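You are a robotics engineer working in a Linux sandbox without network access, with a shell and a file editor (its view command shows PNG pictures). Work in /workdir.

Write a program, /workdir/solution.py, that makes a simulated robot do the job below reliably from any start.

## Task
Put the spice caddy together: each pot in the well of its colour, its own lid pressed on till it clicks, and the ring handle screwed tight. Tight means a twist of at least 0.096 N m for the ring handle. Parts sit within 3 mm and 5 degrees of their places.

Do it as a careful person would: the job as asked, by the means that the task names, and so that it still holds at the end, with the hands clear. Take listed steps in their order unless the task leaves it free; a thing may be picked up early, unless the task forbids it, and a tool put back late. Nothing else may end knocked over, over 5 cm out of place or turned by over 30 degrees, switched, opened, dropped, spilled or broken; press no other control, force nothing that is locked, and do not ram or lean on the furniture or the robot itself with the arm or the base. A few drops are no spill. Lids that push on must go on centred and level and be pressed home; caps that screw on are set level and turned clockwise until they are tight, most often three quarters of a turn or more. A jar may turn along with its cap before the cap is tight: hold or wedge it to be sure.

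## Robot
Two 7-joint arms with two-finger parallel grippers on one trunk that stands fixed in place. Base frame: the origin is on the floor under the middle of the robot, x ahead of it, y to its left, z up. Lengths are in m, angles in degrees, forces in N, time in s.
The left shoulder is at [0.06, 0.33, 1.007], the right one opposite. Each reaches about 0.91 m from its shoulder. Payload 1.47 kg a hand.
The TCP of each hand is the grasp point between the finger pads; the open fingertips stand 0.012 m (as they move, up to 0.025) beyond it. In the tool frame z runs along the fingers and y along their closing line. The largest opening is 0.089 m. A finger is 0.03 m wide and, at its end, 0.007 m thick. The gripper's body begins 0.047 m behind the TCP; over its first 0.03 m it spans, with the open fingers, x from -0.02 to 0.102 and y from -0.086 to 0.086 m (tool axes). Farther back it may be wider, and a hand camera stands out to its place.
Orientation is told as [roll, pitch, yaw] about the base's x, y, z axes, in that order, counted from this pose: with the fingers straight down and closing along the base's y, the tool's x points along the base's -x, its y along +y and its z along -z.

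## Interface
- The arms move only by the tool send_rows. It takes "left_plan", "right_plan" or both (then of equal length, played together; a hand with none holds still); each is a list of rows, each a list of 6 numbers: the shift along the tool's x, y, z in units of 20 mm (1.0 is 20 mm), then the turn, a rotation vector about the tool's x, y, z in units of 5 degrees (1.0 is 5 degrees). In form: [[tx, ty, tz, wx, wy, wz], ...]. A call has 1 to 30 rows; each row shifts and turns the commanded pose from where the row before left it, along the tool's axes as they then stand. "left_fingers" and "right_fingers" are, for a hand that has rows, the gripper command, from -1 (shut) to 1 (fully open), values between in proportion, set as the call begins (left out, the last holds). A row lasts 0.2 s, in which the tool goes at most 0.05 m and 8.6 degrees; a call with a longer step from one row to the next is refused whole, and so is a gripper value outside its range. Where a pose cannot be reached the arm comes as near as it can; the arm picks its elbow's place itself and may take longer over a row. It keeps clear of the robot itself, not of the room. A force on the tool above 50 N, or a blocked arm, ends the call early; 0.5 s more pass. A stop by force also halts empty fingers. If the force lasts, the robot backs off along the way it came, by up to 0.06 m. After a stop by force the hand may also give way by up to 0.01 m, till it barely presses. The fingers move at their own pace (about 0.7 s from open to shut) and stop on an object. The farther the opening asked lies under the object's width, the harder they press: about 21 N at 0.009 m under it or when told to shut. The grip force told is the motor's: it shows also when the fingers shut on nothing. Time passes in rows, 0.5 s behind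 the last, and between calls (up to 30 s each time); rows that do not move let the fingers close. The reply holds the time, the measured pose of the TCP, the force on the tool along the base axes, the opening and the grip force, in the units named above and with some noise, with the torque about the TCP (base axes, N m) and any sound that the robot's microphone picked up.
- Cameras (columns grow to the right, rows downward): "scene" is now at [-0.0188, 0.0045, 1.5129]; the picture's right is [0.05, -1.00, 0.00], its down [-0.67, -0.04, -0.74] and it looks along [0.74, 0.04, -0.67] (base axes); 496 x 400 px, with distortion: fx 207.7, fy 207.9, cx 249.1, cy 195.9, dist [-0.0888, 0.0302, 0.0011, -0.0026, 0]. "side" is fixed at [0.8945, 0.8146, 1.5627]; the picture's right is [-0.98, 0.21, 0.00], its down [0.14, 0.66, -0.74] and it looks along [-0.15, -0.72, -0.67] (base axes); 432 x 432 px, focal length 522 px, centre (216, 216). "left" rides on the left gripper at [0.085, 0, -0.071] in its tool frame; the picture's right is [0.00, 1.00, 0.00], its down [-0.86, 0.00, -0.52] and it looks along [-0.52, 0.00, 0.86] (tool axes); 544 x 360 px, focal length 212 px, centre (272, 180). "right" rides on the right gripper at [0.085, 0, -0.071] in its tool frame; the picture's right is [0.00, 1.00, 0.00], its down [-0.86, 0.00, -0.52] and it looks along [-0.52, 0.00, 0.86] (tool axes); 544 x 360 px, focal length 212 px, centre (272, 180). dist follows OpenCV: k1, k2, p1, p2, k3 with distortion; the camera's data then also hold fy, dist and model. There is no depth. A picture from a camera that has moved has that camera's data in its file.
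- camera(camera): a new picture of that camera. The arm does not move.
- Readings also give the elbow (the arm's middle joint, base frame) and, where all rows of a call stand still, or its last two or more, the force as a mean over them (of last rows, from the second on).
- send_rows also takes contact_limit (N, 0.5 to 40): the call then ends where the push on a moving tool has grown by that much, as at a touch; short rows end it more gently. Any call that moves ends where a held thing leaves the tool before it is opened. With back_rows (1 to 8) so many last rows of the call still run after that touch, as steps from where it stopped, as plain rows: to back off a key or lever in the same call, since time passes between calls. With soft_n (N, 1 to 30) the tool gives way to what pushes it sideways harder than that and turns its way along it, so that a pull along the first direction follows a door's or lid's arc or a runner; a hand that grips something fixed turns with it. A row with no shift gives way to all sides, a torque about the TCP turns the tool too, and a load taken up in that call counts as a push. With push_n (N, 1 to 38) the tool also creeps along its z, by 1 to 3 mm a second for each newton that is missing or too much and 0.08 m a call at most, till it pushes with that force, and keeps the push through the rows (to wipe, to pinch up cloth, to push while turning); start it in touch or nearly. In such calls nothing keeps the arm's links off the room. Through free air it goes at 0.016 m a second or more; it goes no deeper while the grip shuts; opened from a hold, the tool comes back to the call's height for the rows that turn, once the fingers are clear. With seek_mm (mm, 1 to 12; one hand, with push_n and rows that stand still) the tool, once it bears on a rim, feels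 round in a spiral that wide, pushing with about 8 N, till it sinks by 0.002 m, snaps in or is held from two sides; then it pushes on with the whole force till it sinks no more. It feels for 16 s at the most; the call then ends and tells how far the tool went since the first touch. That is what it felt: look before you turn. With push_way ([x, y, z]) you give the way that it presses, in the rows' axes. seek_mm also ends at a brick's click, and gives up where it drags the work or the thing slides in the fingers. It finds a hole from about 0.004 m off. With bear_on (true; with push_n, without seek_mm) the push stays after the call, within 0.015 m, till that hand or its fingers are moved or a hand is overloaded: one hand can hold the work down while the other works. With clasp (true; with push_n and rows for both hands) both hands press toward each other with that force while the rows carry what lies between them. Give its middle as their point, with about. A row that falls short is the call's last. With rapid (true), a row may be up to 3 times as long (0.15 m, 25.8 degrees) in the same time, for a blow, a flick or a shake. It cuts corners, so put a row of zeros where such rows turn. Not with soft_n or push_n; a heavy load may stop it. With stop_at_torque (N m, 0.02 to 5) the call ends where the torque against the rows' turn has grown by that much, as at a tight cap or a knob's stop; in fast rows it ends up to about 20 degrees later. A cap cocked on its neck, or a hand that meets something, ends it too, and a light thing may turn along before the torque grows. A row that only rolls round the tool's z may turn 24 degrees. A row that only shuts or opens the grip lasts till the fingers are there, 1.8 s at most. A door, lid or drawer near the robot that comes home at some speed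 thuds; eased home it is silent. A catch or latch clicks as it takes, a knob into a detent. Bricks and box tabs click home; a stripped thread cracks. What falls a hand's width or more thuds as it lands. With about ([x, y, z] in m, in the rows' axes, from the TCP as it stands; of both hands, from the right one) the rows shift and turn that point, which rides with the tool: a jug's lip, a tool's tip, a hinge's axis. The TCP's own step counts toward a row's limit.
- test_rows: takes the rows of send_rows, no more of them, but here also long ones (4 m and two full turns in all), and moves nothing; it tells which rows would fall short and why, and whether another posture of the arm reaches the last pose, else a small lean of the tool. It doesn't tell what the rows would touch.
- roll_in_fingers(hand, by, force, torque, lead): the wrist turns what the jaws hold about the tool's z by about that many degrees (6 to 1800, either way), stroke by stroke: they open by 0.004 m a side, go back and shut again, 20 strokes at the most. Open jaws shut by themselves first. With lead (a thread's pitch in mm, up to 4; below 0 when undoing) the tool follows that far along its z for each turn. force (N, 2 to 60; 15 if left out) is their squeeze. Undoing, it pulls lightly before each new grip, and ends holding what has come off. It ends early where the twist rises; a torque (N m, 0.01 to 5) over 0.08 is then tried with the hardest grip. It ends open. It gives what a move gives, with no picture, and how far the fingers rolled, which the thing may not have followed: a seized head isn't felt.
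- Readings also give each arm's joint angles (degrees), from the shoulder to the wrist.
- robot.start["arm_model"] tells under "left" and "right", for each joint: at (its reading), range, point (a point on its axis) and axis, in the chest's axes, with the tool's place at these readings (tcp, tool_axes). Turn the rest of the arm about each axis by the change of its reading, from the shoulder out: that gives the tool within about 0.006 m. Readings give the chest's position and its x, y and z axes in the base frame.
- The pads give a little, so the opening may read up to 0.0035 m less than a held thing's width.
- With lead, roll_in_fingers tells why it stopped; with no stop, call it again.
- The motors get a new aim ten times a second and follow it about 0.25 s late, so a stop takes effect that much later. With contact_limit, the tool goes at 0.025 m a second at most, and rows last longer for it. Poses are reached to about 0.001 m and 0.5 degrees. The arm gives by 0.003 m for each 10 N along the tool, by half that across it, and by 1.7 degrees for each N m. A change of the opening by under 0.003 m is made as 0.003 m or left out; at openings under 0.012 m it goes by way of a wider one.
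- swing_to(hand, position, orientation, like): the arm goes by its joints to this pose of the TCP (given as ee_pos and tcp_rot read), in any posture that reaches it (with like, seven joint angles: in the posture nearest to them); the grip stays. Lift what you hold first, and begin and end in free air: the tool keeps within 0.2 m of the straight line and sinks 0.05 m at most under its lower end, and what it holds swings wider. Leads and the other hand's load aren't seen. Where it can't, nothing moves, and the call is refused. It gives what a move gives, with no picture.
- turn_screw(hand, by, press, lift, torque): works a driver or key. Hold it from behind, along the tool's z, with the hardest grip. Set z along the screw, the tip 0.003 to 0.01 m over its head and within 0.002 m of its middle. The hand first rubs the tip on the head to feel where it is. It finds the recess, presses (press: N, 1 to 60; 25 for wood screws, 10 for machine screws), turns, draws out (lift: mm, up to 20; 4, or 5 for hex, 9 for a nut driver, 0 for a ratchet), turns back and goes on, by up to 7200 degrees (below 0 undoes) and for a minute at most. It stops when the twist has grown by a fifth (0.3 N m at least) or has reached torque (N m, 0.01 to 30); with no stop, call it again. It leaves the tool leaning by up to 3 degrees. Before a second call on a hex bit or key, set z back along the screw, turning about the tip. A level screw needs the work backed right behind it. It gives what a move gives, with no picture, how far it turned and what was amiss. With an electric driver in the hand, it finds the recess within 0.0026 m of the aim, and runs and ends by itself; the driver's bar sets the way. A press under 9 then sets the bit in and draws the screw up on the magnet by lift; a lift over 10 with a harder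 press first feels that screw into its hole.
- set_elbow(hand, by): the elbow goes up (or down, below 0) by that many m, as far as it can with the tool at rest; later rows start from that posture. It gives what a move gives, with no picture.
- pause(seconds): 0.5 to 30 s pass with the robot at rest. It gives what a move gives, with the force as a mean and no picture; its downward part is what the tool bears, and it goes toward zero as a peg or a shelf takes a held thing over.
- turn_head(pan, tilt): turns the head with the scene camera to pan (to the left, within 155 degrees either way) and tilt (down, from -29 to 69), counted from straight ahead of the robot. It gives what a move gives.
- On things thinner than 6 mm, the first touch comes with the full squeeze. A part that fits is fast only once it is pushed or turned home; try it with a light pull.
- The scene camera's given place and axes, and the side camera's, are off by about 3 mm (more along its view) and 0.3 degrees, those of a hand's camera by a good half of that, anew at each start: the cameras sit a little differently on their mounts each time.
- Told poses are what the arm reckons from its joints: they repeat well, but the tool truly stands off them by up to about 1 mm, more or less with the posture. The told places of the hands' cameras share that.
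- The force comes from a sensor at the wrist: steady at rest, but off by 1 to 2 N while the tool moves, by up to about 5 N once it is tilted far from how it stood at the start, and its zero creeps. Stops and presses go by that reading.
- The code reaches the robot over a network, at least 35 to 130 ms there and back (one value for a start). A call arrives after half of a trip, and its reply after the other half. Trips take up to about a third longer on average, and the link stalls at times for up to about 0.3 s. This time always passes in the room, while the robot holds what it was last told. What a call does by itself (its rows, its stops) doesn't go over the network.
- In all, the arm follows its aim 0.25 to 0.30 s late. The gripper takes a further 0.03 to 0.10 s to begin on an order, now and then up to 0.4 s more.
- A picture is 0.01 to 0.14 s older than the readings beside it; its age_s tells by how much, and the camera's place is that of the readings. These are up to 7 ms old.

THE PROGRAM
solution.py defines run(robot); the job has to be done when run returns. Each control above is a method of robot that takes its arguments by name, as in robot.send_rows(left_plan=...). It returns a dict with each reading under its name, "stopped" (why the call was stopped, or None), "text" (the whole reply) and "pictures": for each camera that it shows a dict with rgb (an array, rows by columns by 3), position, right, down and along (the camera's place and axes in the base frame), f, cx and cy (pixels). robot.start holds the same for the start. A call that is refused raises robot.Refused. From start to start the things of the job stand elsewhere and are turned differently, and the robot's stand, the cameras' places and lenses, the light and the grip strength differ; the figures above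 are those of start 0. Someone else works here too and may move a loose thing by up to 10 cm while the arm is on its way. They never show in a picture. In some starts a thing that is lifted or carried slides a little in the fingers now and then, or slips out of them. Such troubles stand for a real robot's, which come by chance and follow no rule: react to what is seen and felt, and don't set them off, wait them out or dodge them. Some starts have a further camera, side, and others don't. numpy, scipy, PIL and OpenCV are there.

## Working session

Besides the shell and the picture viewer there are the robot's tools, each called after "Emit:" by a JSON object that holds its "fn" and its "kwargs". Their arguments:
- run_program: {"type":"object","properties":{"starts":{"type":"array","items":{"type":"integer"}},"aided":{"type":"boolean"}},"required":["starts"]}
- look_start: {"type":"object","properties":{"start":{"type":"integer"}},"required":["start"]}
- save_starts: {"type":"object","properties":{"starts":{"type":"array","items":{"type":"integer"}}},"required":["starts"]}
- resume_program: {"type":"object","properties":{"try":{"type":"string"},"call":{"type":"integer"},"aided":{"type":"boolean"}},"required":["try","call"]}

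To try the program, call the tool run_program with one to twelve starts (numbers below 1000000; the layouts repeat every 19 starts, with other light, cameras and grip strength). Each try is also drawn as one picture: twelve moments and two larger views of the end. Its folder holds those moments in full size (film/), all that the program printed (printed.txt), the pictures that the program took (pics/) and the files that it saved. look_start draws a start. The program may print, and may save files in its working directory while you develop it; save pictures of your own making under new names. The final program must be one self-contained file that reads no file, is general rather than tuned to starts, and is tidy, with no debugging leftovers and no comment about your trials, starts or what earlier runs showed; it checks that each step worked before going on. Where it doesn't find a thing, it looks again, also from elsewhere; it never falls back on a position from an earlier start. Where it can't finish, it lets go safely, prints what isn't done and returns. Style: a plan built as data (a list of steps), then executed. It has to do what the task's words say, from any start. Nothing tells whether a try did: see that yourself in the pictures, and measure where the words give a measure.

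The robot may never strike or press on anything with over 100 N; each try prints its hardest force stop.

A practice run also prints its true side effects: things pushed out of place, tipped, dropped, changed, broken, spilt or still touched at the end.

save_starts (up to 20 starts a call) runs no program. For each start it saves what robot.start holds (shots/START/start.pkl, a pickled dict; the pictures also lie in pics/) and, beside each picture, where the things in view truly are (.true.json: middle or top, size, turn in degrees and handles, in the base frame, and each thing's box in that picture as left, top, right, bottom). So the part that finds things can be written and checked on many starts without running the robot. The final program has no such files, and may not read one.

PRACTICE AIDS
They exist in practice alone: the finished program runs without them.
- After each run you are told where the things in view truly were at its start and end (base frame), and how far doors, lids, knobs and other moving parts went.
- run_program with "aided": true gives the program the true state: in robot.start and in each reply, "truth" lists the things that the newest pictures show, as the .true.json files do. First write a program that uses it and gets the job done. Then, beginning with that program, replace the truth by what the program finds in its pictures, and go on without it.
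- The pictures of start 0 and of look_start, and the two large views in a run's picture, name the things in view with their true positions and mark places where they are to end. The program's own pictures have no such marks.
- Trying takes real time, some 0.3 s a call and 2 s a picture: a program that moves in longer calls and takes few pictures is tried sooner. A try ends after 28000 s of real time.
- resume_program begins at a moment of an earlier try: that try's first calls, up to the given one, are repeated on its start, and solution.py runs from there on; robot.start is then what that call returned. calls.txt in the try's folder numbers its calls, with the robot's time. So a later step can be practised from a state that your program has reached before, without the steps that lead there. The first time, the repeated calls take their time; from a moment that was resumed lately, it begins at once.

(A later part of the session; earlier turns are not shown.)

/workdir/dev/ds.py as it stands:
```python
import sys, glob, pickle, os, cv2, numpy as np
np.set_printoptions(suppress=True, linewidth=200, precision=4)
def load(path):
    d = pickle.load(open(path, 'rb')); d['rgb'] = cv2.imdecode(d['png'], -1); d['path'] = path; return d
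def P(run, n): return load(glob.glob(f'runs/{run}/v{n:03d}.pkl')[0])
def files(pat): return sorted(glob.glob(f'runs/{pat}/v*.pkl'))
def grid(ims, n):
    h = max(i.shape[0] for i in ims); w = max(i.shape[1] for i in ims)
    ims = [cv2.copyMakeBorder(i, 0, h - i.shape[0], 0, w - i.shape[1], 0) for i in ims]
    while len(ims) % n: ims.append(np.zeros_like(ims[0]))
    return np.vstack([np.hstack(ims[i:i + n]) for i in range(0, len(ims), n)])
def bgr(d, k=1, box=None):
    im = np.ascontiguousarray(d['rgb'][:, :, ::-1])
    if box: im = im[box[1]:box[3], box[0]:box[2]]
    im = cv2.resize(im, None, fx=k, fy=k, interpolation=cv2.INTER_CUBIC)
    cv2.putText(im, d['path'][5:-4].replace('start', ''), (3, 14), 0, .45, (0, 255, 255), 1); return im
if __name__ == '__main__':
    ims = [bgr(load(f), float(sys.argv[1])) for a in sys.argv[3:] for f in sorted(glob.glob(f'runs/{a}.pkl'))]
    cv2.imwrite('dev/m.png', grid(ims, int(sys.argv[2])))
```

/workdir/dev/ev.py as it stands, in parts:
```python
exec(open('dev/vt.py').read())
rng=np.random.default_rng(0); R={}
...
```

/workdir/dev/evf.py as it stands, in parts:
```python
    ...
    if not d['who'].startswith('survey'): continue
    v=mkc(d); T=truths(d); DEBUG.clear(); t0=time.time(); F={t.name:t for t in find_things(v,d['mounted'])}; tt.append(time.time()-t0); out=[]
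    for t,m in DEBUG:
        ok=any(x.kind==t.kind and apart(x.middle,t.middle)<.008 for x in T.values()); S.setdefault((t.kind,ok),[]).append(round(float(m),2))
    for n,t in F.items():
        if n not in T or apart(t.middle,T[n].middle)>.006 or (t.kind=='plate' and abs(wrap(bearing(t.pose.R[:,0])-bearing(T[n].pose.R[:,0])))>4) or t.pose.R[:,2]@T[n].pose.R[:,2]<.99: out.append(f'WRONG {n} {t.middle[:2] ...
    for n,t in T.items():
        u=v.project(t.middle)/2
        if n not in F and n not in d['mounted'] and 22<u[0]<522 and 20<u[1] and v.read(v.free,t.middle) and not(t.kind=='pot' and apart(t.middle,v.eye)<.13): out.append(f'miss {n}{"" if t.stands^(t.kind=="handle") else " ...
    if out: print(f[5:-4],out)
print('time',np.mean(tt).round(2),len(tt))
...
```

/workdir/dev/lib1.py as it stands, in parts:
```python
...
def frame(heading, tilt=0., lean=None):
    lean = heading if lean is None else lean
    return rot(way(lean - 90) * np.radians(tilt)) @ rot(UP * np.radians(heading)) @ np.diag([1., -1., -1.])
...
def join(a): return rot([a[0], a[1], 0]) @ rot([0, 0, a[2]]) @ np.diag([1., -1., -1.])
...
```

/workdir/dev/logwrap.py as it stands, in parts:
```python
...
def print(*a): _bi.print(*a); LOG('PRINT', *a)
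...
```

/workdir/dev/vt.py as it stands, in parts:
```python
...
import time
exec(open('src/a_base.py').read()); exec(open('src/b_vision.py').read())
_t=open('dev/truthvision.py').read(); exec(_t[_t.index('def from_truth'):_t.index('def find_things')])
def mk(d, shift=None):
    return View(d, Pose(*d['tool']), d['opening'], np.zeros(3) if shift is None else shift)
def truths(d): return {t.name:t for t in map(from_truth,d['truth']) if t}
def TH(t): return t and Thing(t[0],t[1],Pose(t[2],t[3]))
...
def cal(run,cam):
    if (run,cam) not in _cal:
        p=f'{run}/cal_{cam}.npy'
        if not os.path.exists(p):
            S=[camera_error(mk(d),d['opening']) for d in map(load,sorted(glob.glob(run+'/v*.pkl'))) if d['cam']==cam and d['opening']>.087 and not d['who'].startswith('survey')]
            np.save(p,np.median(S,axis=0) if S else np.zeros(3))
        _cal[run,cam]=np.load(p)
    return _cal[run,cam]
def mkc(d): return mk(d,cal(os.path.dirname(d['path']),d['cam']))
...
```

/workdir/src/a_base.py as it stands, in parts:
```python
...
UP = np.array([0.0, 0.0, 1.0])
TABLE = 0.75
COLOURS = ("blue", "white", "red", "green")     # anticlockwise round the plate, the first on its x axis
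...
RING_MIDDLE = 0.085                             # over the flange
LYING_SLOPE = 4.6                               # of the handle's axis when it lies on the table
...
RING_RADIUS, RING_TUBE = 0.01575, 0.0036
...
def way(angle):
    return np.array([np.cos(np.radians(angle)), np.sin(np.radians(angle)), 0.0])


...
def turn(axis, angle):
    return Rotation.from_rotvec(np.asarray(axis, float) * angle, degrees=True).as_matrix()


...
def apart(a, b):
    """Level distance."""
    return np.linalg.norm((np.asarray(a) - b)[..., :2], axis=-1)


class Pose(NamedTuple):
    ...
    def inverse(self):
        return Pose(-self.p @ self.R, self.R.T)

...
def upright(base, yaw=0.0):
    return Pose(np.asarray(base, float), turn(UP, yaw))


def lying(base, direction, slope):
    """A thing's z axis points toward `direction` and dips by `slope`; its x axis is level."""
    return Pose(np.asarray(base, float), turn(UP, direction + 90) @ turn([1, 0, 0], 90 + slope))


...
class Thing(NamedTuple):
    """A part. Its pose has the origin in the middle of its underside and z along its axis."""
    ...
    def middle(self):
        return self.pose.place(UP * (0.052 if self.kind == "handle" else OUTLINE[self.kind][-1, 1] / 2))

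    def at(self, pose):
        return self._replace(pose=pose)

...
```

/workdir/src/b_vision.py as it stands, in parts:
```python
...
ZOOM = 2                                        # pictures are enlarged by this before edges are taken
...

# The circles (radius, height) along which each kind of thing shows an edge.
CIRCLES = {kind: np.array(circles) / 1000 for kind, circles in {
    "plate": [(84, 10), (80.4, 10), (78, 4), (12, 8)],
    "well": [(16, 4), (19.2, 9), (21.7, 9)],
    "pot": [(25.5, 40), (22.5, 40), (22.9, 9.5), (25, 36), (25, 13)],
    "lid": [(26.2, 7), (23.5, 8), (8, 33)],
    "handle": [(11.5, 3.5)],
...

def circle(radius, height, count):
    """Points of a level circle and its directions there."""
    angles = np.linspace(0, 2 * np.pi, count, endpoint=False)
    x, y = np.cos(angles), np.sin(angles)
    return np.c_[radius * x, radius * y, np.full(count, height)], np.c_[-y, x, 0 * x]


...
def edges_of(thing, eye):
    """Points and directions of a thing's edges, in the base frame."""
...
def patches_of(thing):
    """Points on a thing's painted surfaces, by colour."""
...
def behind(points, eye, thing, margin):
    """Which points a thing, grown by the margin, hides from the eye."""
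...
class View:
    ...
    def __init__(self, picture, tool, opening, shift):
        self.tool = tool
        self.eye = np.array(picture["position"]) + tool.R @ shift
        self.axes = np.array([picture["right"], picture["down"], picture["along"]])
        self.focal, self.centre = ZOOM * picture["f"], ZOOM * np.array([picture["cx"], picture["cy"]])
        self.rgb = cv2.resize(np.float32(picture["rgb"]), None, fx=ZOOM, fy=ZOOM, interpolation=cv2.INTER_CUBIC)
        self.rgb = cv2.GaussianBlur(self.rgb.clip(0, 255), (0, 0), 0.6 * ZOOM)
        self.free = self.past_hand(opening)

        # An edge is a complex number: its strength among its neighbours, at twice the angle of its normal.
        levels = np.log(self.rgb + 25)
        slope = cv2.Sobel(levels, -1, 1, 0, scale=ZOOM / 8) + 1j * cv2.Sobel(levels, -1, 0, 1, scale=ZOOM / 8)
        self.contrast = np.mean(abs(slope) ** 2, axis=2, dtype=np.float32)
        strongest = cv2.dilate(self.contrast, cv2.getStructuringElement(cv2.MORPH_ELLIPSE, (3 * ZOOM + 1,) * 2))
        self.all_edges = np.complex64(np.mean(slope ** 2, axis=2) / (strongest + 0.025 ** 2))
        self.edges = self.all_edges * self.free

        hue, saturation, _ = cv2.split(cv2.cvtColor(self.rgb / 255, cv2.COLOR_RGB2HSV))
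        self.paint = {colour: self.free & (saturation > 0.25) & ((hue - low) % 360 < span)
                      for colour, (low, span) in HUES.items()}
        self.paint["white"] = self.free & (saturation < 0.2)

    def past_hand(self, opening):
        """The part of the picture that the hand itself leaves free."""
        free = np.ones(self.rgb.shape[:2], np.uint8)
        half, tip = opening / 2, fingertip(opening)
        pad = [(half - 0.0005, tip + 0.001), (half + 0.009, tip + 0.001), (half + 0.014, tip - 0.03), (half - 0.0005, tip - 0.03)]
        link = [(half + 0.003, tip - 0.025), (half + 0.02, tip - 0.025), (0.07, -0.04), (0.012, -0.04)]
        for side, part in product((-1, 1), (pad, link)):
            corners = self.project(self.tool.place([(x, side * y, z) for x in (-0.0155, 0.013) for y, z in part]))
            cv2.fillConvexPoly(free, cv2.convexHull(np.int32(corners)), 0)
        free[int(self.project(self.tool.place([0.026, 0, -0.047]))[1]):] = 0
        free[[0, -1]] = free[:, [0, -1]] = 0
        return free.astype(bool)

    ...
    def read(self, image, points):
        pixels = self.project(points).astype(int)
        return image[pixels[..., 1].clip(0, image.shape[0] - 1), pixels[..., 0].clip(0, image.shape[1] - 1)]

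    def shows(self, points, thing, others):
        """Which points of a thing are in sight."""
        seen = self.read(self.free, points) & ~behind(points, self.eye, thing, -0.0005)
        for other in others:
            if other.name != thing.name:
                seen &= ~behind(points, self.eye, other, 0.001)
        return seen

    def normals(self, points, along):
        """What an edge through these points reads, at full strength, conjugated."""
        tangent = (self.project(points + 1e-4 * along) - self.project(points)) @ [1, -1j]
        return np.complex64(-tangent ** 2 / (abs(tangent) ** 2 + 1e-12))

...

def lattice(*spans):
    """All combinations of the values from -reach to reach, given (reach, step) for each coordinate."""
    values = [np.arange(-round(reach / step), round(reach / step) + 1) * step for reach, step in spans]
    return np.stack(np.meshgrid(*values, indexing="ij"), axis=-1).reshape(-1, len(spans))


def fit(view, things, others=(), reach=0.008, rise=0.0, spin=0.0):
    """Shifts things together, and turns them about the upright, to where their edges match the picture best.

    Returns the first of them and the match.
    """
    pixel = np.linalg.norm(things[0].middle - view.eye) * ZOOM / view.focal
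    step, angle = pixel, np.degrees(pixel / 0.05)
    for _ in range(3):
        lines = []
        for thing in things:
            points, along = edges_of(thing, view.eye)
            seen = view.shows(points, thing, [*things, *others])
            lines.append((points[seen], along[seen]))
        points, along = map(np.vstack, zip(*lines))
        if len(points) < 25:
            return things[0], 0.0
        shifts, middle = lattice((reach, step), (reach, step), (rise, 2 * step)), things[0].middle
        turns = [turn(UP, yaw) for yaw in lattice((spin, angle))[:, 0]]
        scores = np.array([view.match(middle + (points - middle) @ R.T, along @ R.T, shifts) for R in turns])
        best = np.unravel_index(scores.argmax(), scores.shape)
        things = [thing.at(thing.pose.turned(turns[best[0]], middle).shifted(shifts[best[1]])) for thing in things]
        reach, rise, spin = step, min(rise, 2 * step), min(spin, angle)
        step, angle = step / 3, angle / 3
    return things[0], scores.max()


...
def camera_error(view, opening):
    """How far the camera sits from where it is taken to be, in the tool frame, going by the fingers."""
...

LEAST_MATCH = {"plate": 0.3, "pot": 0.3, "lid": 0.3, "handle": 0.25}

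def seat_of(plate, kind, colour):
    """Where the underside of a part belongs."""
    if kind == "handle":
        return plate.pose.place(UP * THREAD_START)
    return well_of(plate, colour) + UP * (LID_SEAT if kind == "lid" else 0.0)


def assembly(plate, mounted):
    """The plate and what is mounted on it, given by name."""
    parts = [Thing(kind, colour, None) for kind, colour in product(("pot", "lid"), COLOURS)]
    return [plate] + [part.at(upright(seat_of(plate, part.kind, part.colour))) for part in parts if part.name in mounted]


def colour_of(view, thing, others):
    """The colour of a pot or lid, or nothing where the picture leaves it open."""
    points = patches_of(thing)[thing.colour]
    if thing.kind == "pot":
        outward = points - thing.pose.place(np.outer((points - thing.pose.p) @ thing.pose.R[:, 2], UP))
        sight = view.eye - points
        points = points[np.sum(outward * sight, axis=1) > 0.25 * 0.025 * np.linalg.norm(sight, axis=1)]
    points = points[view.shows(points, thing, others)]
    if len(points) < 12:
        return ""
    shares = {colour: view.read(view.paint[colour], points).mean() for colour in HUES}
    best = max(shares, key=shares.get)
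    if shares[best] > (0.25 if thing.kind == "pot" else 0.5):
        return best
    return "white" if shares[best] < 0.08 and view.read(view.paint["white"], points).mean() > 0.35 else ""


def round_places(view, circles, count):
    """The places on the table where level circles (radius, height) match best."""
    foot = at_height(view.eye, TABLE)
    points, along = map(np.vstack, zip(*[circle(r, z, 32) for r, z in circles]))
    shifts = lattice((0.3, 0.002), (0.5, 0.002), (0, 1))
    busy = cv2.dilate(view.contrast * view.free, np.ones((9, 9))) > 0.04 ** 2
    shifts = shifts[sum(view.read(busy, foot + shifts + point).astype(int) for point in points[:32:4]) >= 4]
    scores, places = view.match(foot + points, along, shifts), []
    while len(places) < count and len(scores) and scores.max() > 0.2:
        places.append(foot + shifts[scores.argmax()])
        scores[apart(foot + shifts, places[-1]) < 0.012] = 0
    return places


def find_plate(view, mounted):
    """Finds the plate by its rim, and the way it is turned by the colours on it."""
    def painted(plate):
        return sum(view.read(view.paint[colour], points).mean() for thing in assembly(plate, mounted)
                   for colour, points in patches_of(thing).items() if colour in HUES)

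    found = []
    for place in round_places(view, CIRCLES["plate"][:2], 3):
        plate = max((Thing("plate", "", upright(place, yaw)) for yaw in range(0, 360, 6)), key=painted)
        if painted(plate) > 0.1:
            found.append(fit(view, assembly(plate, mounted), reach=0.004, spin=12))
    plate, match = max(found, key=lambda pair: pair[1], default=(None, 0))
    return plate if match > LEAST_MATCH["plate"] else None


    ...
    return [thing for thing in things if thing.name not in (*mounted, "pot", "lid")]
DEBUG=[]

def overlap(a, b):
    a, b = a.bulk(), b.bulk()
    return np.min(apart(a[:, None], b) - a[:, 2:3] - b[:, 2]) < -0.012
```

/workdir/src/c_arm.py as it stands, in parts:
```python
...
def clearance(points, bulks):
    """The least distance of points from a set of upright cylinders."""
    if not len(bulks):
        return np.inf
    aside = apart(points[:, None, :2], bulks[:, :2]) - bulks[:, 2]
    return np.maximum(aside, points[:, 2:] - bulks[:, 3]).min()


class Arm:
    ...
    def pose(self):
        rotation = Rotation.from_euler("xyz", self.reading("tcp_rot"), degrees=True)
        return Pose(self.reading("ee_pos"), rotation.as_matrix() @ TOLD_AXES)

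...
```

View /workdir/dev/m.png

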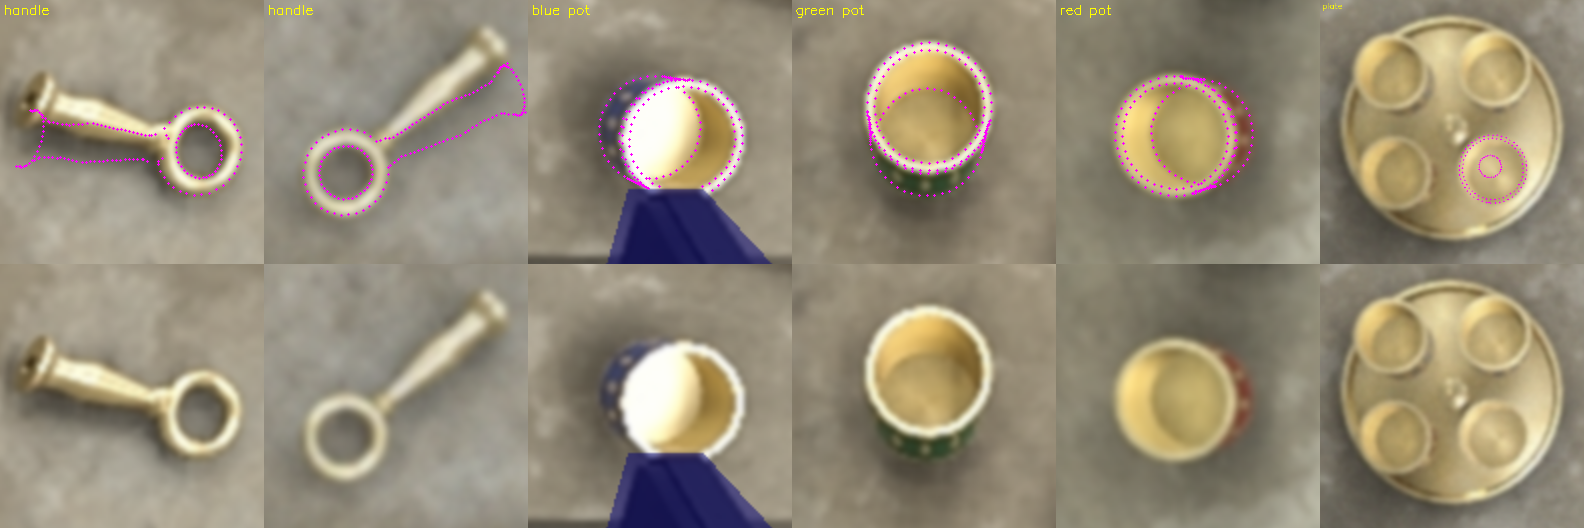

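```bash
cd /workdir; python3 - <<'E'
s=open('src/b_vision.py').read()
s=s.replace('''        levels = np.log(self.rgb + 25)
        slope = cv2.Sobel(levels, -1, 1, 0, scale=ZOOM / 8) + 1j * cv2.Sobel(levels, -1, 0, 1, scale=ZOOM / 8)
''','''        level = cv2.blur(self.rgb.mean(axis=2), (15 * ZOOM, 15 * ZOOM))[..., None] + 25
        slope = (cv2.Sobel(self.rgb, -1, 1, 0) + 1j * cv2.Sobel(self.rgb, -1, 0, 1)) * (ZOOM / 8 / level)
''').replace("0.025 ** 2","0.02 ** 2").replace("0.6 * ZOOM","0.5 * ZOOM")
open('src/b_vision.py','w').write(s)
E
rm runs/*/cal_*; python3 dev/ev.py '01[45]*' | cut -c1-200 | sed 's/worst//; s/np.//'
cat > dev/t.py <<'E'
exec(open('dev/vt.py').read())
R={}
for f in files('01[45]*'):
    d=load(f)
    if not d['who'].startswith('survey'): continue
    v=mkc(d); T=truths(d); O=list(T.values())
    g=np.array([.7,0,TABLE])+lattice((.18,.01),(.6,.01),(0,1)); tab=np.median(v.read(v.rgb,g[v.read(v.free,g)]),axis=0); R.setdefault('table',[]).append(tab/tab[1])
    for t in O:
        if t.kind not in('pot','lid'): continue
        p=patches_of(t)[t.colour]
        if t.kind=='pot':
            s=v.eye-p; s/=np.linalg.norm(s,axis=1)[:,None]; p=p[((p-t.pose.p)[:,:2]*s[:,:2]).sum(1)>.38*.025]
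        p=p[v.shows(p,t,O)]
        if len(p)<12: continue
        c=v.read(v.rgb,p)/tab; c=c[np.argsort(c.sum(1))[:len(c)//2]].mean(0)
        R.setdefault(t.name,[]).append([np.log(c[0]/c[1]),np.log(c[2]/c[1]),c.mean()])
for k,x in sorted(R.items()): x=np.array(x); print(k,len(x),x.min(0).round(2),np.median(x,0).round(2),x.max(0).round(2))
E
python3 dev/t.py
```

```text
('aim_at_seat', 'plate', 'handle') 5 mean [-0.3 -0.4  0.   0.4] sd [1.  0.9 0.  2.1]  start17/v191 [-1.7  0.9  0.  -3.   0.6] score 0.63 min 0.51 start0/v189
('aim_at_seat', 'plate', 'lid') 22 mean [-0.3 -0.   0.   0.4] sd [0.9 0.6 0.  2.5]  start0/v158 [ 2.4 -1.2  0.  -1.2  0.4] score 0.65 min 0.44 start0/v158
('aim_at_seat', 'plate', 'pot') 24 mean [-0.2 -0.3  0.   0. ] sd [0.8 0.8 0.  0.7]  start1/v038 [ 2.4 -0.9  0.   2.2  0.5] score 0.62 min 0.50 start1/v038
('aim_at_seat', 'pot') 22 mean [-0.2  0.1  0.   0. ] sd [0.7 0.7 0.  0. ]  start0/v107 [ 1.3 -2.   0.   0.   0.5] score 0.60 min 0.46 start1/v162
('confirm', 'handle', True_) 4 mean [-1.   0.3  0.   1.2] sd [4.2 0.8 0.  0.7]  start3/v195 [-8.2 -0.7  0.   0.7  0.2] score 0.25 min 0.19 start3/v195
('confirm', 'lid', True_) 20 mean [-0.5  0.   0.   0. ] sd [0.6 0.4 0.  0. ]  start0/v115 [ 0.5 -1.4  0.   0.   0.4] score 0.58 min 0.41 start1/v127
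('confirm', 'plate', '') 48 mean [-0.2 -0.1  0.   0.1] sd [0.8 0.6 0.  2.6]  start1/v044 [ 2.  -1.2  0.   2.2  0.6] score 0.66 min 0.55 start17/v025
('confirm', 'pot', True_) 24 mean [-0.2  0.1  0.   0. ] sd [0.8 0.6 0.  0. ]  start1/v080 [-2.1  1.4  0.   0.   0.4] score 0.56 min 0.37 start1/v080
('held', 'handle') 5 mean [ 0.5 -0.4  0.8 -0.2] sd [1.5 0.6 2.7 0.3]  start1/v243 [ 2.8  0.3  0.7 -0.6  0.3] score 0.39 min 0.29 start1/v243
('held', 'lid') 22 mean [-0.5  0.2 -0.   0. ] sd [0.5 0.6 1.9 0. ]  start0/v107 [ 0.5 -1.5  1.7  0.   0.4] score 0.49 min 0.39 start0/v107
('held', 'pot') 24 mean [-0.2 -0.1  0.1  0. ] sd [0.7 0.7 1.6 0. ]  start0/v037 [-2.8 -0.4 -7.2  0.   0.5] score 0.56 min 0.47 start0/v037
('pick', 'handle', False_) 8 mean [0.1 0.1 0.  0.1] sd [1.  0.6 0.  0.4]  start17/v160 [-2.2  1.3  0.   0.9  0.4] score 0.50 min 0.41 start17/v160
('pick', 'handle', True_) 5 mean [ 0.5 -0.7 -0.   0.7] sd [0.5 0.5 0.  2.8]  start0/v183 [ 1.1 -1.6  0.   4.8  0.4] score 0.40 min 0.36 start1/v237
('pick', 'lid', True_) 25 mean [-0.4 -0.1  0.   0. ] sd [0.5 0.6 0.  0. ]  start0/v152 [ 0.7 -1.9  0.   0.   0.6] score 0.74 min 0.53 start0/v101
('pick', 'pot', True_) 25 mean [-0.1 -0.   0.   0. ] sd [0.6 0.7 0.  0. ]  start1/v032 [1.3 0.9 0.  0.  0.5] score 0.65 min 0.49 start1/v032
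('rel', 'handle') 5 mean [ 0.8 -0.   0.8 -0.6] sd [1.2 0.6 2.7 2. ]  start1/v243 [ 2.4  0.1  0.7 -1.9 -0.4] score -0.24 min -0.36 start1/v243
('rel', 'lid') 22 mean [-0.3  0.1 -0.   0. ] sd [0.6 0.5 1.9 0. ]  start1/v162 [-0.8 -1.   0.   0.   0.1] score -0.11 min -0.25 start17/v120
('rel', 'pot') 24 mean [ 0.   0.1  0.1 -0. ] sd [1.  0.4 1.6 0.7]  start0/v037 [-3.9  0.4 -7.2  0.4 -0.1] score -0.05 min -0.16 start1/v021
blue lid 65 [-0.43  0.67  0.57] [-0.33  0.75  0.68] [-0.27  0.82  0.73]
blue pot 47 [-0.29 -0.17  0.32] [0.01 0.27 0.45] [0.11 0.74 0.59]
green lid 67 [-0.92 -0.32  0.44] [-0.74 -0.28  0.56] [-0.63 -0.24  0.63]
green pot 41 [-0.72 -0.47  0.33] [-0.42 -0.38  0.39] [-0.08 -0.27  0.55]
red lid 73 [ 0.78 -0.09  0.46] [0.97 0.   0.62] [1.1  0.06 0.67]
red pot 38 [ 0.38 -0.61  0.29] [ 0.67 -0.43  0.38] [ 1.01 -0.12  0.49]
table 75 [1.01 1.   0.85] [1.04 1.   0.88] [1.07 1.   0.91]
white lid 69 [-0.04  0.02  1.24] [-0.02  0.07  1.54] [-0.01  0.09  1.68]
white pot 39 [-0.   -0.18  0.68] [ 0.03 -0.03  0.81] [0.08 0.03 1.09]
```

```bash
cd /workdir; python3 - <<'E'
s=open('src/b_vision.py').read()
s=s.replace('''        level = cv2.blur(self.rgb.mean(axis=2), (15 * ZOOM, 15 * ZOOM))[..., None] + 25
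        slope = (cv2.Sobel(self.rgb, -1, 1, 0) + 1j * cv2.Sobel(self.rgb, -1, 0, 1)) * (ZOOM / 8 / level)
''','''        levels = np.log(self.rgb + PAR[0]) * (PAR[0] + 110) / 135
        levels += PAR[4] * (levels - levels.mean(axis=2, keepdims=True))
        slope = (cv2.Sobel(levels, -1, 1, 0) + 1j * cv2.Sobel(levels, -1, 0, 1)) * (ZOOM / 8)
''').replace("0.02 ** 2","PAR[1] ** 2").replace("0.5 * ZOOM","PAR[2] * ZOOM").replace("(3 * ZOOM + 1,)","(PAR[3],)").replace("DEBUG=[]","DEBUG=[]; PAR=[25,.025,.6,7,0]")
open('src/b_vision.py','w').write(s)
E
rm runs/*/cal_*
cat > dev/t.py <<'E'
exec(open('dev/vt.py').read())
D=[d for d in map(load,files('01[45]*')) if d['load']]
[mkc(d) for d in D]
for par in eval(sys.argv[1]):
    PAR[:]=par; R={}
    for d in D:
        v=mkc(d); T=truths(d); L=TH(d['load']); O=list(T.values())
        t=L.at(v.tool@L.pose); r,s=fit(v,[t],[],reach=.003,rise=.008); e=r.middle-T[L.name].middle
        if L.kind=='lid': t=T[L.colour+' pot']; r2,s2=fit(v,[t],O,reach=.003); e2=r2.middle-t.middle
        else:
            t=T['plate']; r2,s2=fit(v,assembly(t,d['mounted']),[T[L.name]],reach=.003,spin=3); e2=seat_of(r2,L.kind,L.colour)-seat_of(t,L.kind,L.colour)
        R.setdefault(L.kind,[]).append([apart(e,e2)*1e3,e[2]*1e3,s,s2])
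    print(par,' | '.join('%s xy %.2f/%.1f z %.1f+-%.1f/%.1f s %.2f %.2f'%(k,np.sqrt((a[:,0]**2).mean()),a[:,0].max(),a[:,1].mean(),a[:,1].std(),abs(a[:,1]).max(),a[:,2].min(),a[:,3].min()) for k,a in ((k,np.array(x)) for k,x in R.items())),flush=True)
E
python3 dev/t.py '[[25,.025,.6,7,0],[25,.015,.6,7,0],[25,.025,.4,7,0],[25,.025,.6,5,0],[25,.025,.6,11,0],[25,.025,.6,7,1],[25,.025,.6,7,2],[60,.025,.6,7,1],[10,.025,.6,7,1],[25,.04,.6,7,1],[25,.015,.8,7,1]]'
```

```text
[25, 0.025, 0.6, 7, 0] pot xy 0.95/2.5 z 0.3+-0.6/1.7 s 0.48 0.47 | lid xy 0.79/1.4 z -0.2+-0.8/2.0 s 0.38 0.45 | handle xy 1.45/3.0 z -0.3+-1.6/2.7 s 0.28 0.49
[25, 0.015, 0.6, 7, 0] pot xy 0.95/2.5 z 0.3+-0.7/2.5 s 0.49 0.49 | lid xy 0.79/1.4 z -0.2+-0.9/2.0 s 0.40 0.48 | handle xy 1.78/3.8 z -0.1+-1.8/2.7 s 0.28 0.49
[25, 0.025, 0.4, 7, 0] pot xy 0.95/2.5 z 0.3+-0.6/1.7 s 0.44 0.45 | lid xy 0.78/1.5 z -0.5+-1.5/5.7 s 0.37 0.44 | handle xy 1.47/3.0 z -0.2+-1.6/2.7 s 0.29 0.44
[25, 0.025, 0.6, 5, 0] pot xy 0.92/2.3 z 0.3+-0.6/2.0 s 0.51 0.49 | lid xy 0.80/1.4 z -0.6+-1.5/5.7 s 0.42 0.47 | handle xy 1.78/3.8 z -0.0+-1.8/2.7 s 0.29 0.53
[25, 0.025, 0.6, 11, 0] pot xy 1.78/6.9 z -0.4+-2.0/7.0 s 0.37 0.43 | lid xy 0.83/1.5 z -0.0+-1.0/2.4 s 0.33 0.40 | handle xy 1.85/4.0 z 0.1+-1.8/2.7 s 0.23 0.41
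[25, 0.025, 0.6, 7, 1] pot xy 0.88/1.9 z 0.3+-0.6/1.7 s 0.51 0.49 | lid xy 0.80/1.4 z -0.2+-0.9/2.0 s 0.46 0.49 | handle xy 1.80/3.8 z -0.0+-1.8/2.7 s 0.30 0.51
[25, 0.025, 0.6, 7, 2] pot xy 0.88/1.7 z 0.3+-0.6/1.7 s 0.52 0.50 | lid xy 0.78/1.3 z -0.2+-0.9/2.0 s 0.49 0.51 | handle xy 1.82/3.8 z -0.1+-1.8/2.7 s 0.32 0.52
[60, 0.025, 0.6, 7, 1] pot xy 0.94/2.3 z 0.3+-0.6/1.9 s 0.52 0.50 | lid xy 0.78/1.3 z -0.2+-0.8/2.0 s 0.46 0.50 | handle xy 1.79/3.8 z 0.0+-1.7/2.7 s 0.29 0.51
[10, 0.025, 0.6, 7, 1] pot xy 0.89/1.9 z 0.3+-0.6/1.7 s 0.50 0.49 | lid xy 0.80/1.4 z -0.2+-0.9/2.0 s 0.45 0.48 | handle xy 1.81/3.8 z 0.0+-1.7/2.7 s 0.30 0.50
[25, 0.04, 0.6, 7, 1] pot xy 0.88/1.9 z 0.3+-0.6/1.7 s 0.47 0.47 | lid xy 0.80/1.4 z -0.3+-0.9/2.0 s 0.43 0.45 | handle xy 1.76/3.8 z 0.2+-1.6/2.7 s 0.29 0.50
[25, 0.015, 0.8, 7, 1] pot xy 0.87/1.7 z 0.3+-0.6/1.9 s 0.53 0.52 | lid xy 0.78/1.4 z -0.1+-1.0/2.7 s 0.48 0.51 | handle xy 1.79/3.8 z -0.1+-1.6/2.0 s 0.29 0.53
```

```bash
cd /workdir; python3 - <<'E'
s=open('src/b_vision.py').read()
s=s.replace('''        levels = np.log(self.rgb + PAR[0]) * (PAR[0] + 110) / 135
        levels += PAR[4] * (levels - levels.mean(axis=2, keepdims=True))
''','''        levels = np.log(self.rgb + 25)
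        levels = 3 * levels - 2 * levels.mean(axis=2, keepdims=True)
''').replace("PAR[1] ** 2","0.025 ** 2").replace("PAR[2] * ZOOM","0.7 * ZOOM").replace("(PAR[3],)","(3 * ZOOM + 1,)").replace("DEBUG=[]; PAR=[25,.025,.6,7,0]","DEBUG=[]")
old=s[s.index("\n        hue, saturation, _"):s.index("    def past_hand(")]
s=s.replace(old,'''
        table = WORK_AREA[self.read(self.free, WORK_AREA)]
        self.table_colour = np.median(self.read(self.rgb, table), axis=0) if len(table) else np.full(3, 128.0)

''')
old=s[s.index("HUES = "):s.index("\n# The circles")]
s=s.replace(old,'''PAINTS = {"red": (1.0, -1.0, 0.0), "green": (-1.0, 1.15, -0.15), "blue": (-0.3, -0.65, 0.95)}     # weights of log RGB
''')
s=s.replace('''    def normals(self''','''    def tint(self, points):
        """The colour of the darker half of the points, as log RGB against the table's."""
        colours = self.read(self.rgb, points)
        darker = colours[np.argsort(colours.sum(axis=1))[:len(colours) // 2 + 1]]
        return np.log((darker.mean(axis=0) + 1) / self.table_colour)

    def normals(self''')
old=s[s.index("def lattice("):s.index("def fit(")]
s=s.replace(old,'')
s=s.replace("def circle(radius",old+"WORK_AREA = [0.7, 0.0, TABLE] + lattice((0.2, 0.01), (0.55, 0.01), (0, 1))\n\n\ndef circle(radius")
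old=s[s.index("def colour_of("):s.index("def round_places(")]
s=s.replace(old,'''def paint_in_sight(view, thing, others):
    """The tints of a thing's painted surfaces, by colour, as far as the picture shows them well."""
    tints = {}
    for colour, points in patches_of(thing).items():
        if thing.kind == "pot":
            local, sight = thing.pose.inverse().place(points), (view.eye - points) @ thing.pose.R
            facing = np.sum(local[:, :2] * sight[:, :2], axis=1) / 0.025 / np.linalg.norm(sight, axis=1)
            points = points[facing > 0.38]
        points = points[view.shows(points, thing, others)]
        if len(points) >= 12:
            tints[colour] = view.tint(points)
    return tints


def colour_of(view, thing, others):
    """The colour of a pot or lid, or nothing where the picture leaves it open."""
    tint = paint_in_sight(view, thing, others).get(thing.colour)
    if tint is None:
        return ""
    colour = max(PAINTS, key=lambda paint: tint @ PAINTS[paint])
    if tint @ PAINTS[colour] > 0.2:
        return colour
    return "white" if np.ptp(tint) < 0.2 and tint.mean() > (-0.4 if thing.kind == "pot" else 0.05) else ""


def paint_borne_out(view, things, others=()):
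    """How strongly the picture shows the things' colours where they should be."""
    return sum(tint @ PAINTS[colour] for thing in things
               for colour, tint in paint_in_sight(view, thing, [*things, *others]).items() if colour in PAINTS)


''')
old=s[s.index("def find_plate("):s.index("DEBUG=[]")]
s=s.replace(old,'''def turned_by_colour(view, plate, mounted, others=()):
    """The plate, turned by as many quarter turns as its colours ask for, and how clearly they do."""
    plates = [plate.at(plate.pose.turned(turn(UP, yaw), plate.pose.p)) for yaw in (0, 90, 180, 270)]
    paint = [paint_borne_out(view, assembly(plate, mounted), others) for plate in plates]
    return plates[np.argmax(paint)], np.diff(np.sort(paint))[-1]


def refit_plate(view, plate, mounted, others=()):
    """Finds the plate again near where it was."""
    plate, match = fit(view, assembly(plate, mounted), others, reach=0.01, spin=6)
    turned, clearly = turned_by_colour(view, plate, mounted, others)
    return plate if match > LEAST_MATCH["plate"] and (clearly < 0.3 or np.allclose(turned.pose.R, plate.pose.R)) else None


def find_plate(view, mounted):
    """Finds the plate by its rim, and the way it is turned by its wells and their colours."""
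    for place in round_places(view, CIRCLES["plate"][:2], 3):
        fits = [fit(view, assembly(Thing("plate", "", upright(place, yaw)), mounted), reach=0.004, spin=45)
                for yaw in (0, 90, 180, 270)]
        plate, match = max(fits, key=lambda pair: pair[1])
        plate, clearly = turned_by_colour(view, plate, mounted)
        if match > LEAST_MATCH["plate"] and clearly > 0.3:
            return refit_plate(view, plate, mounted)
    return None


def lying_handle(view, ring):
    """The handle that lies with its ring at this place: its shaft is brighter and yellower than the table."""
    def brassy(handle):
        tint = view.tint(handle.pose.place(np.outer(np.linspace(0.004, 0.06, 15), UP)))
        return tint[0] + tint[1] - 1.5 * tint[2]

    return max((Thing("handle", "", lying(ring - way(yaw) * RING_MIDDLE + UP * 0.0115, yaw, LYING_SLOPE))
                for yaw in range(0, 360, 3)), key=brassy)


def find_things(view, known, mounted):
    """The plate and the loose parts that rest on the table in their usual way."""
    plate = "plate" in known and refit_plate(view, known["plate"], mounted) or find_plate(view, mounted)
    fixed, found, loose = assembly(plate, mounted) if plate else [], [], []
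    for kind in ("pot", "lid"):
        if not all(f"{colour} {kind}" in mounted for colour in COLOURS):
            found += [fit(view, [Thing(kind, "", upright(place))], fixed, reach=0.004)
                      for place in round_places(view, CIRCLES[kind][:2], 16)]
    if "handle" not in mounted:
        rims = [(RING_RADIUS + side * RING_TUBE, RING_TUBE) for side in (-1, 1)]
        found += [fit(view, [lying_handle(view, place)], fixed, reach=0.003, spin=3)
                  for place in round_places(view, rims, 8)]
    for thing, match in sorted(found, key=lambda pair: -pair[1]):
        if match > LEAST_MATCH[thing.kind] and not any(overlap(thing, other) for other in fixed + loose):
            loose.append(thing); DEBUG.append((thing, match))
    things = {"plate": plate} if plate else {}
    for index, thing in enumerate(loose):
        if thing.kind != "handle":
            before = [old.colour for old in known.values() if old.kind == thing.kind and apart(old.middle, thing.middle) < 0.01]
            thing = thing._replace(colour=colour_of(view, thing._replace(colour="?"), fixed + loose[:index] + loose[index + 1:]) or "".join(before[:1]))
        if thing.name not in (*mounted, "pot", "lid"):
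            things.setdefault(thing.name, thing)
    return things
''')
open('src/b_vision.py','w').write(s)
e=open('dev/evf.py').read()
e=e.replace("F={t.name:t for t in find_things(v,d['mounted'])}","F=find_things(v,{t[0]:TH(t) for t in d['things'] if t[0]=='plate' and len(sys.argv)<3},d['mounted'])").replace("apart(t.middle,v.eye)<.13","apart(t.middle,v.eye)<.19").replace("if x.name==n]","if apart(x.middle,t.middle)<.001]")
e=e.replace("if out: print","out=[o for o in out if 'odd' not in o]\n    if out: print")
e=e.replace("S.setdefault((t.kind,ok),[]).append(round(float(m),2))","S.setdefault((t.kind,ok),[]).append(round(float(m),2))\n        if not ok and m>.38: out.append(f'ghost {t.kind} {t.middle[:2].round(2)} {m:.2f}')")
open('dev/evf.py','w').write(e)
E
rm runs/*/cal_*; python3 dev/evf.py '01[45]*'
```

```text
014_start0/v006 ['ghost lid [0.81 0.35] 0.60']
014_start17/v006 ['ghost handle [ 0.93 -0.22] 0.47', 'ghost lid [0.61 0.35] 0.40']
014_start17/v094 ['ghost handle [ 0.93 -0.22] 0.46']
014_start17/v158 ['ghost handle [ 0.93 -0.21] 0.44']
014_start17/v183 ['WRONG handle [ 0.935 -0.244] [0.33]']
015_start0/v006 ['ghost lid [0.81 0.35] 0.56']
015_start0/v147 ['ghost lid [ 0.91 -0.3 ] 0.46']
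015_start0/v180 ['WRONG handle [ 0.937 -0.304] [0.35]']
015_start1/v006 ['ghost handle [ 0.92 -0.45] 0.42']
015_start1/v012 ['ghost handle [ 0.92 -0.46] 0.43']
015_start1/v047 ['WRONG handle [ 0.728 -0.174] [0.29]']
015_start1/v084 ['ghost handle [ 0.94 -0.42] 0.49']
015_start1/v095 ['ghost handle [ 0.92 -0.46] 0.42']
015_start1/v112 ['ghost handle [ 0.94 -0.44] 0.51']
015_start1/v129 ['ghost handle [ 0.94 -0.42] 0.48']
015_start1/v153 ['ghost handle [ 0.94 -0.42] 0.47']
015_start1/v173 ['ghost handle [ 0.94 -0.42] 0.48']
015_start1/v194 ['ghost handle [ 0.94 -0.42] 0.49']
015_start1/v211 ['ghost handle [ 0.94 -0.42] 0.48']
015_start1/v223 ['ghost handle [ 0.94 -0.42] 0.48']
015_start1/v235 ['ghost handle [ 0.94 -0.42] 0.52', 'WRONG handle [ 0.938 -0.415] [0.52]']
015_start2/v006 ['ghost handle [ 0.93 -0.36] 0.45', 'WRONG handle [ 0.933 -0.362] [0.45]']
015_start2/v101 ['ghost handle [ 0.93 -0.37] 0.46', 'WRONG handle [ 0.933 -0.366] [0.46]']
015_start2/v119 ['ghost handle [ 0.93 -0.38] 0.45', 'WRONG handle [ 0.93  -0.384] [0.45]']
015_start2/v138 ['ghost lid [ 0.91 -0.35] 0.39']
015_start2/v156 ['ghost lid [ 0.91 -0.35] 0.39']
015_start2/v174 ['ghost handle [ 0.93 -0.36] 0.43', 'WRONG handle [ 0.933 -0.36 ] [0.43]']
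015_start2/v186 ['WRONG handle [ 0.918 -0.398] [0.38]']
015_start3/v006 ['ghost handle [ 0.93 -0.34] 0.41']
015_start3/v012 ['ghost lid [ 0.91 -0.31] 0.48']
015_start3/v045 ['ghost handle [ 0.94 -0.33] 0.39']
015_start3/v078 ['ghost lid [ 0.91 -0.3 ] 0.40']
015_start3/v097 ['ghost lid [ 0.91 -0.3 ] 0.41']
015_start3/v117 ['ghost lid [ 0.91 -0.3 ] 0.38']
015_start3/v135 ['ghost lid [ 0.91 -0.3 ] 0.38']
015_start3/v155 ['ghost handle [ 0.93 -0.34] 0.39']
015_start3/v167 ['ghost handle [ 0.92 -0.29] 0.42']
015_start3/v179 ['WRONG handle [ 0.936 -0.308] [0.35]']
time 1.55 75
('handle', False) 40 [0.46, 0.46, 0.47, 0.47, 0.48, 0.48, 0.48, 0.48, 0.49, 0.49, 0.51, 0.52]
('handle', True) 65 [0.43, 0.43, 0.43, 0.44, 0.44, 0.44, 0.45, 0.46, 0.46, 0.46, 0.46, 0.47]
('lid', False) 17 [0.37, 0.38, 0.38, 0.39, 0.39, 0.4, 0.4, 0.41, 0.46, 0.48, 0.56, 0.6]
('lid', True) 182 [0.37, 0.41, 0.42, 0.42, 0.42, 0.43, 0.43, 0.43, 0.43, 0.43, 0.43, 0.43]
('pot', True) 108 [0.46, 0.47, 0.47, 0.49, 0.49, 0.49, 0.5, 0.5, 0.5, 0.5, 0.51, 0.52]
```

```bash
cd /workdir; python3 - <<'E'
s=open('src/b_vision.py').read()
s=s.replace('''    def normals(self''','''    def bare(self, points):
        """Which points look like bare table."""
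        tints = np.log((self.read(self.rgb, points) + 1) / self.table_colour)
        return (np.ptp(tints, axis=1) < 0.22) & (self.read(self.contrast, points) < 0.05 ** 2)

    def normals(self''')
s=s.replace('''def find_things(''','''def stands_out(view, thing, others):
    """Whether a thing is in full view with bare table round it, unlike a pattern on something else."""
    discs = thing.bulk()
    around = np.vstack([circle(r + 0.012, TABLE, 24)[0] + [x, y, 0] for x, y, r, _ in discs])
    around = around[np.min(apart(around[:, None, :2], discs[:, :2]) - discs[:, 2], axis=1) > 0.011]
    around = around[view.shows(around, thing, others)]
    in_view = view.read(view.free, edges_of(thing, view.eye)[0]).mean()
    return in_view > 0.8 and len(around) > 5 and view.bare(around).mean() > 0.4


def find_things(''')
s=s.replace('''        if match > LEAST_MATCH[thing.kind] and not any(overlap(thing, other) for other in fixed + loose):
''','''        if (match > LEAST_MATCH[thing.kind] and not any(overlap(thing, other) for other in fixed + loose)
                and stands_out(view, thing, fixed + loose)):
''')
s=s.replace('LEAST_MATCH = {"plate": 0.3, "pot": 0.3, "lid": 0.3, "handle": 0.25}','LEAST_MATCH = 0.32').replace('LEAST_MATCH["plate"]','LEAST_MATCH').replace('LEAST_MATCH[thing.kind]','LEAST_MATCH')
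s+='''

def refine(view, thing, others):
    """Finds a thing again near where it was."""
    thing, match = fit(view, [thing], others, reach=0.01, spin=9 if thing.kind == "handle" else 0)
    return thing if match > LEAST_MATCH * (0.75 if thing.kind == "handle" else 1) else None


def in_hand(view, load, reach, rise):
    """The held thing as the picture shows it, with its pose in the tool frame."""
    seen, match = fit(view, [load.at(view.tool @ load.pose)], reach=reach, rise=rise)
    return seen.at(view.tool.inverse() @ seen.pose) if match > 0.2 else None


class Room:
    """What is known of the table: where parts have stood, and where something else is."""

    def __init__(self):
        self.cluttered = np.ones(len(WORK_AREA), bool)
        self.places = []

    def note(self, view, things):
        self.places += [thing.middle[:2] for thing in things]
        beside = np.min([apart(WORK_AREA[:, None], bulk[:, :3]) - bulk[:, 2] for thing in things
                         for bulk in thing.bulk()[:, None]] or [np.ones((len(WORK_AREA), 1))], axis=0)[:, 0]
        seen = view.read(view.free, WORK_AREA)
        for thing in things:
            seen &= ~behind(WORK_AREA, view.eye, thing, 0.008)
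        self.cluttered[seen] = ~view.bare(WORK_AREA[seen])
        self.cluttered[beside < 0.015] = False

    def spots(self, bulks, near):
        """Places to put a thing down, among those where parts have stood, each with a cost."""
        hull = cv2.convexHull(np.float32(self.places))
        spots = []
        for spot in [0.7, 0.0, TABLE] + lattice((0.2, 0.035), (0.55, 0.035), (0, 1)):
            inside = cv2.pointPolygonTest(hull, tuple(spot[:2]), True)
            clutter = apart(WORK_AREA[self.cluttered], spot)
            if inside > -0.02 and clearance(spot[None], bulks) > 0.045 and np.sum(clutter < 0.045) < 3:
                spots.append((spot, apart(spot, near) / 0.2 + np.sum(clutter < 0.11) / 40))
        return sorted(spots, key=lambda spot: spot[1])[:40]
'''
open('src/b_vision.py','w').write(s)
E
python3 dev/evf.py '01[45]*'; python3 dev/evf.py '01[45]*' fresh | grep plate
```

```text
014_start17/v006 ['ghost lid [0.61 0.35] 0.40']
015_start1/v047 ['WRONG green lid [ 0.764 -0.338] [0.32]', 'miss handle [465. 100.]']
015_start3/v061 ['miss handle [520.  88.]']
time 1.33 75
('handle', True) 64 [0.43, 0.43, 0.43, 0.44, 0.44, 0.44, 0.45, 0.46, 0.46, 0.46, 0.46, 0.47]
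('lid', False) 3 [0.32, 0.34, 0.4]
('lid', True) 174 [0.37, 0.42, 0.42, 0.42, 0.43, 0.43, 0.43, 0.43, 0.43, 0.43, 0.44, 0.45]
('pot', True) 108 [0.46, 0.47, 0.47, 0.49, 0.49, 0.49, 0.5, 0.5, 0.5, 0.5, 0.51, 0.52]
015_start0/v079 ['miss plate [ 65. 120.]']
015_start0/v129 ['miss plate [ 65. 119.]']
015_start1/v084 ['miss plate [238. 137.]']
015_start1/v095 ['miss plate [239. 136.]']
015_start1/v129 ['miss plate [132. 137.]']
015_start1/v153 ['miss plate [132. 137.]']
015_start1/v173 ['miss plate [131. 136.]']
015_start1/v223 ['miss plate [132. 136.]']
015_start2/v101 ['miss plate [212. 128.]']
```

```bash
cd /workdir; cat > dev/t.py <<'E'
exec(open('dev/vt.py').read())
for run,n in [('015_start0',79),('015_start0',129),('015_start1',84),('015_start1',129),('015_start1',223),('015_start2',101),('015_start3',78),('015_start1',6)]:
    d=P(run,n); v=mkc(d); T=truths(d); t=T['plate']; M=d['mounted']
    pl=round_places(v, CIRCLES["plate"][:2], 3)
    r,s=fit(v,assembly(t,M),reach=.003,spin=3)
    print(run,n,len(M),[round(float(apart(p,t.pose.p)*1e3)) for p in pl],round(float(s),2),[round(float(paint_borne_out(v,assembly(t.at(t.pose.turned(turn(UP,y),t.pose.p)),M))),2) for y in (0,90,180,270)])
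E
python3 dev/t.py
```

```text
015_start0 79 4 [470, 481, 469] 0.51 [1.35, -0.35, -0.59, -0.76]
015_start0 129 6 [468, 481, 492] 0.5 [2.3, -0.31, -1.16, -1.28]
015_start1 84 4 [1, 450, 458] 0.45 [0.0, 0.0, 0.0, 0.0]
015_start1 129 6 [453, 453, 471] 0.47 [1.46, -0.15, -0.78, -0.95]
015_start1 223 8 [453, 462, 451] 0.47 [3.15, -0.7, -1.0, -1.56]
015_start2 101 4 [1, 445, 456] 0.54 [0.0, 0.0, 0.0, 0.0]
015_start3 78 4 [487, 477, 1] 0.52 [1.51, -0.39, -0.65, -0.76]
015_start1 6 0 [4, 452, 8] 0.44 [2.78, -0.46, -0.69, -1.09]
```

```bash
cd /workdir; python3 - <<'E'
s=open('src/b_vision.py').read()
s=s.replace("scores.max() > 0.2:","scores.max() > 0.15:").replace("places[-1]) < 0.012] = 0","places[-1]) < 0.55 * circles[0][0]] = 0").replace('CIRCLES["plate"][:2], 3)','CIRCLES["plate"][:2], 8)')
s=s.replace("for side in (-1, 1)]\n        found +=","for side in (1, -1)]\n        found +=")
open('src/b_vision.py','w').write(s)
E
python3 dev/evf.py '01[45]*' fresh
cat > dev/t.py <<'E'
exec(open('dev/vt.py').read())
for run in sorted(glob.glob('runs/01[45]_*')):
    for cam in ('left','right'):
        S=np.array([camera_error(mk(d),d['opening'])-cal(run,cam) for d in map(load,sorted(glob.glob(run+'/v*.pkl'))) if d['cam']==cam and d['opening']>.087 and d['who'].startswith('survey')])*1e3
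        if len(S): print(run[9:],cam,len(S),np.median(S,axis=0).round(1),abs(S).max(0).round(1),end='; ')
E
python3 dev/t.py
```

```text
014_start17/v006 ['ghost lid [0.61 0.35] 0.40']
015_start1/v047 ['WRONG green lid [ 0.763 -0.338] [0.32]', 'miss handle [465. 100.]']
015_start1/v084 ['miss plate [238. 137.]']
015_start1/v095 ['miss plate [239. 136.]']
015_start2/v101 ['miss plate [212. 128.]']
015_start3/v061 ['miss handle [520.  88.]']
time 2.37 75
('handle', True) 64 [0.43, 0.43, 0.43, 0.44, 0.44, 0.44, 0.45, 0.46, 0.46, 0.46, 0.46, 0.47]
('lid', False) 7 [0.32, 0.32, 0.33, 0.34, 0.35, 0.38, 0.4]
('lid', True) 174 [0.37, 0.42, 0.42, 0.42, 0.43, 0.43, 0.43, 0.43, 0.43, 0.43, 0.44, 0.45]
('pot', True) 108 [0.46, 0.47, 0.47, 0.49, 0.49, 0.49, 0.5, 0.5, 0.5, 0.5, 0.51, 0.52]
start0 left 5 [0. 0. 0.] [0.3 0.3 0.4]; start0 right 1 [-0.1 -0.3 -0.3] [0.1 0.3 0.3]; start17 left 10 [ 0.2 -0.2  0.2] [0.3 0.3 0.3]; start17 right 4 [-0.  -0.2 -0.2] [0.3 0.5 0.4]; start0 left 5 [0.2 0.2 0.2] [0.5 0.4 0.6]; start0 right 8 [-0.2 -0.3 -0.1] [0.3 0.4 0.5]; start1 left 4 [-0.1  0.3 -0.2] [0.3 0.6 0.4]; start1 right 12 [-0.1 -0.1  0.2] [0.4 0.4 0.4]; start2 left 6 [ 0.1 -1.   0. ] [0.2 1.1 0.5]; start2 right 7 [-0.6  0.2 -0. ] [0.9 0.3 0.4]; start3 left 4 [-0.4  0.2 -0.1] [0.7 0.3 0.6]; start3 right 9 [-0.2  0.1  0.1] [0.3 0.2 0.5]; 
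```

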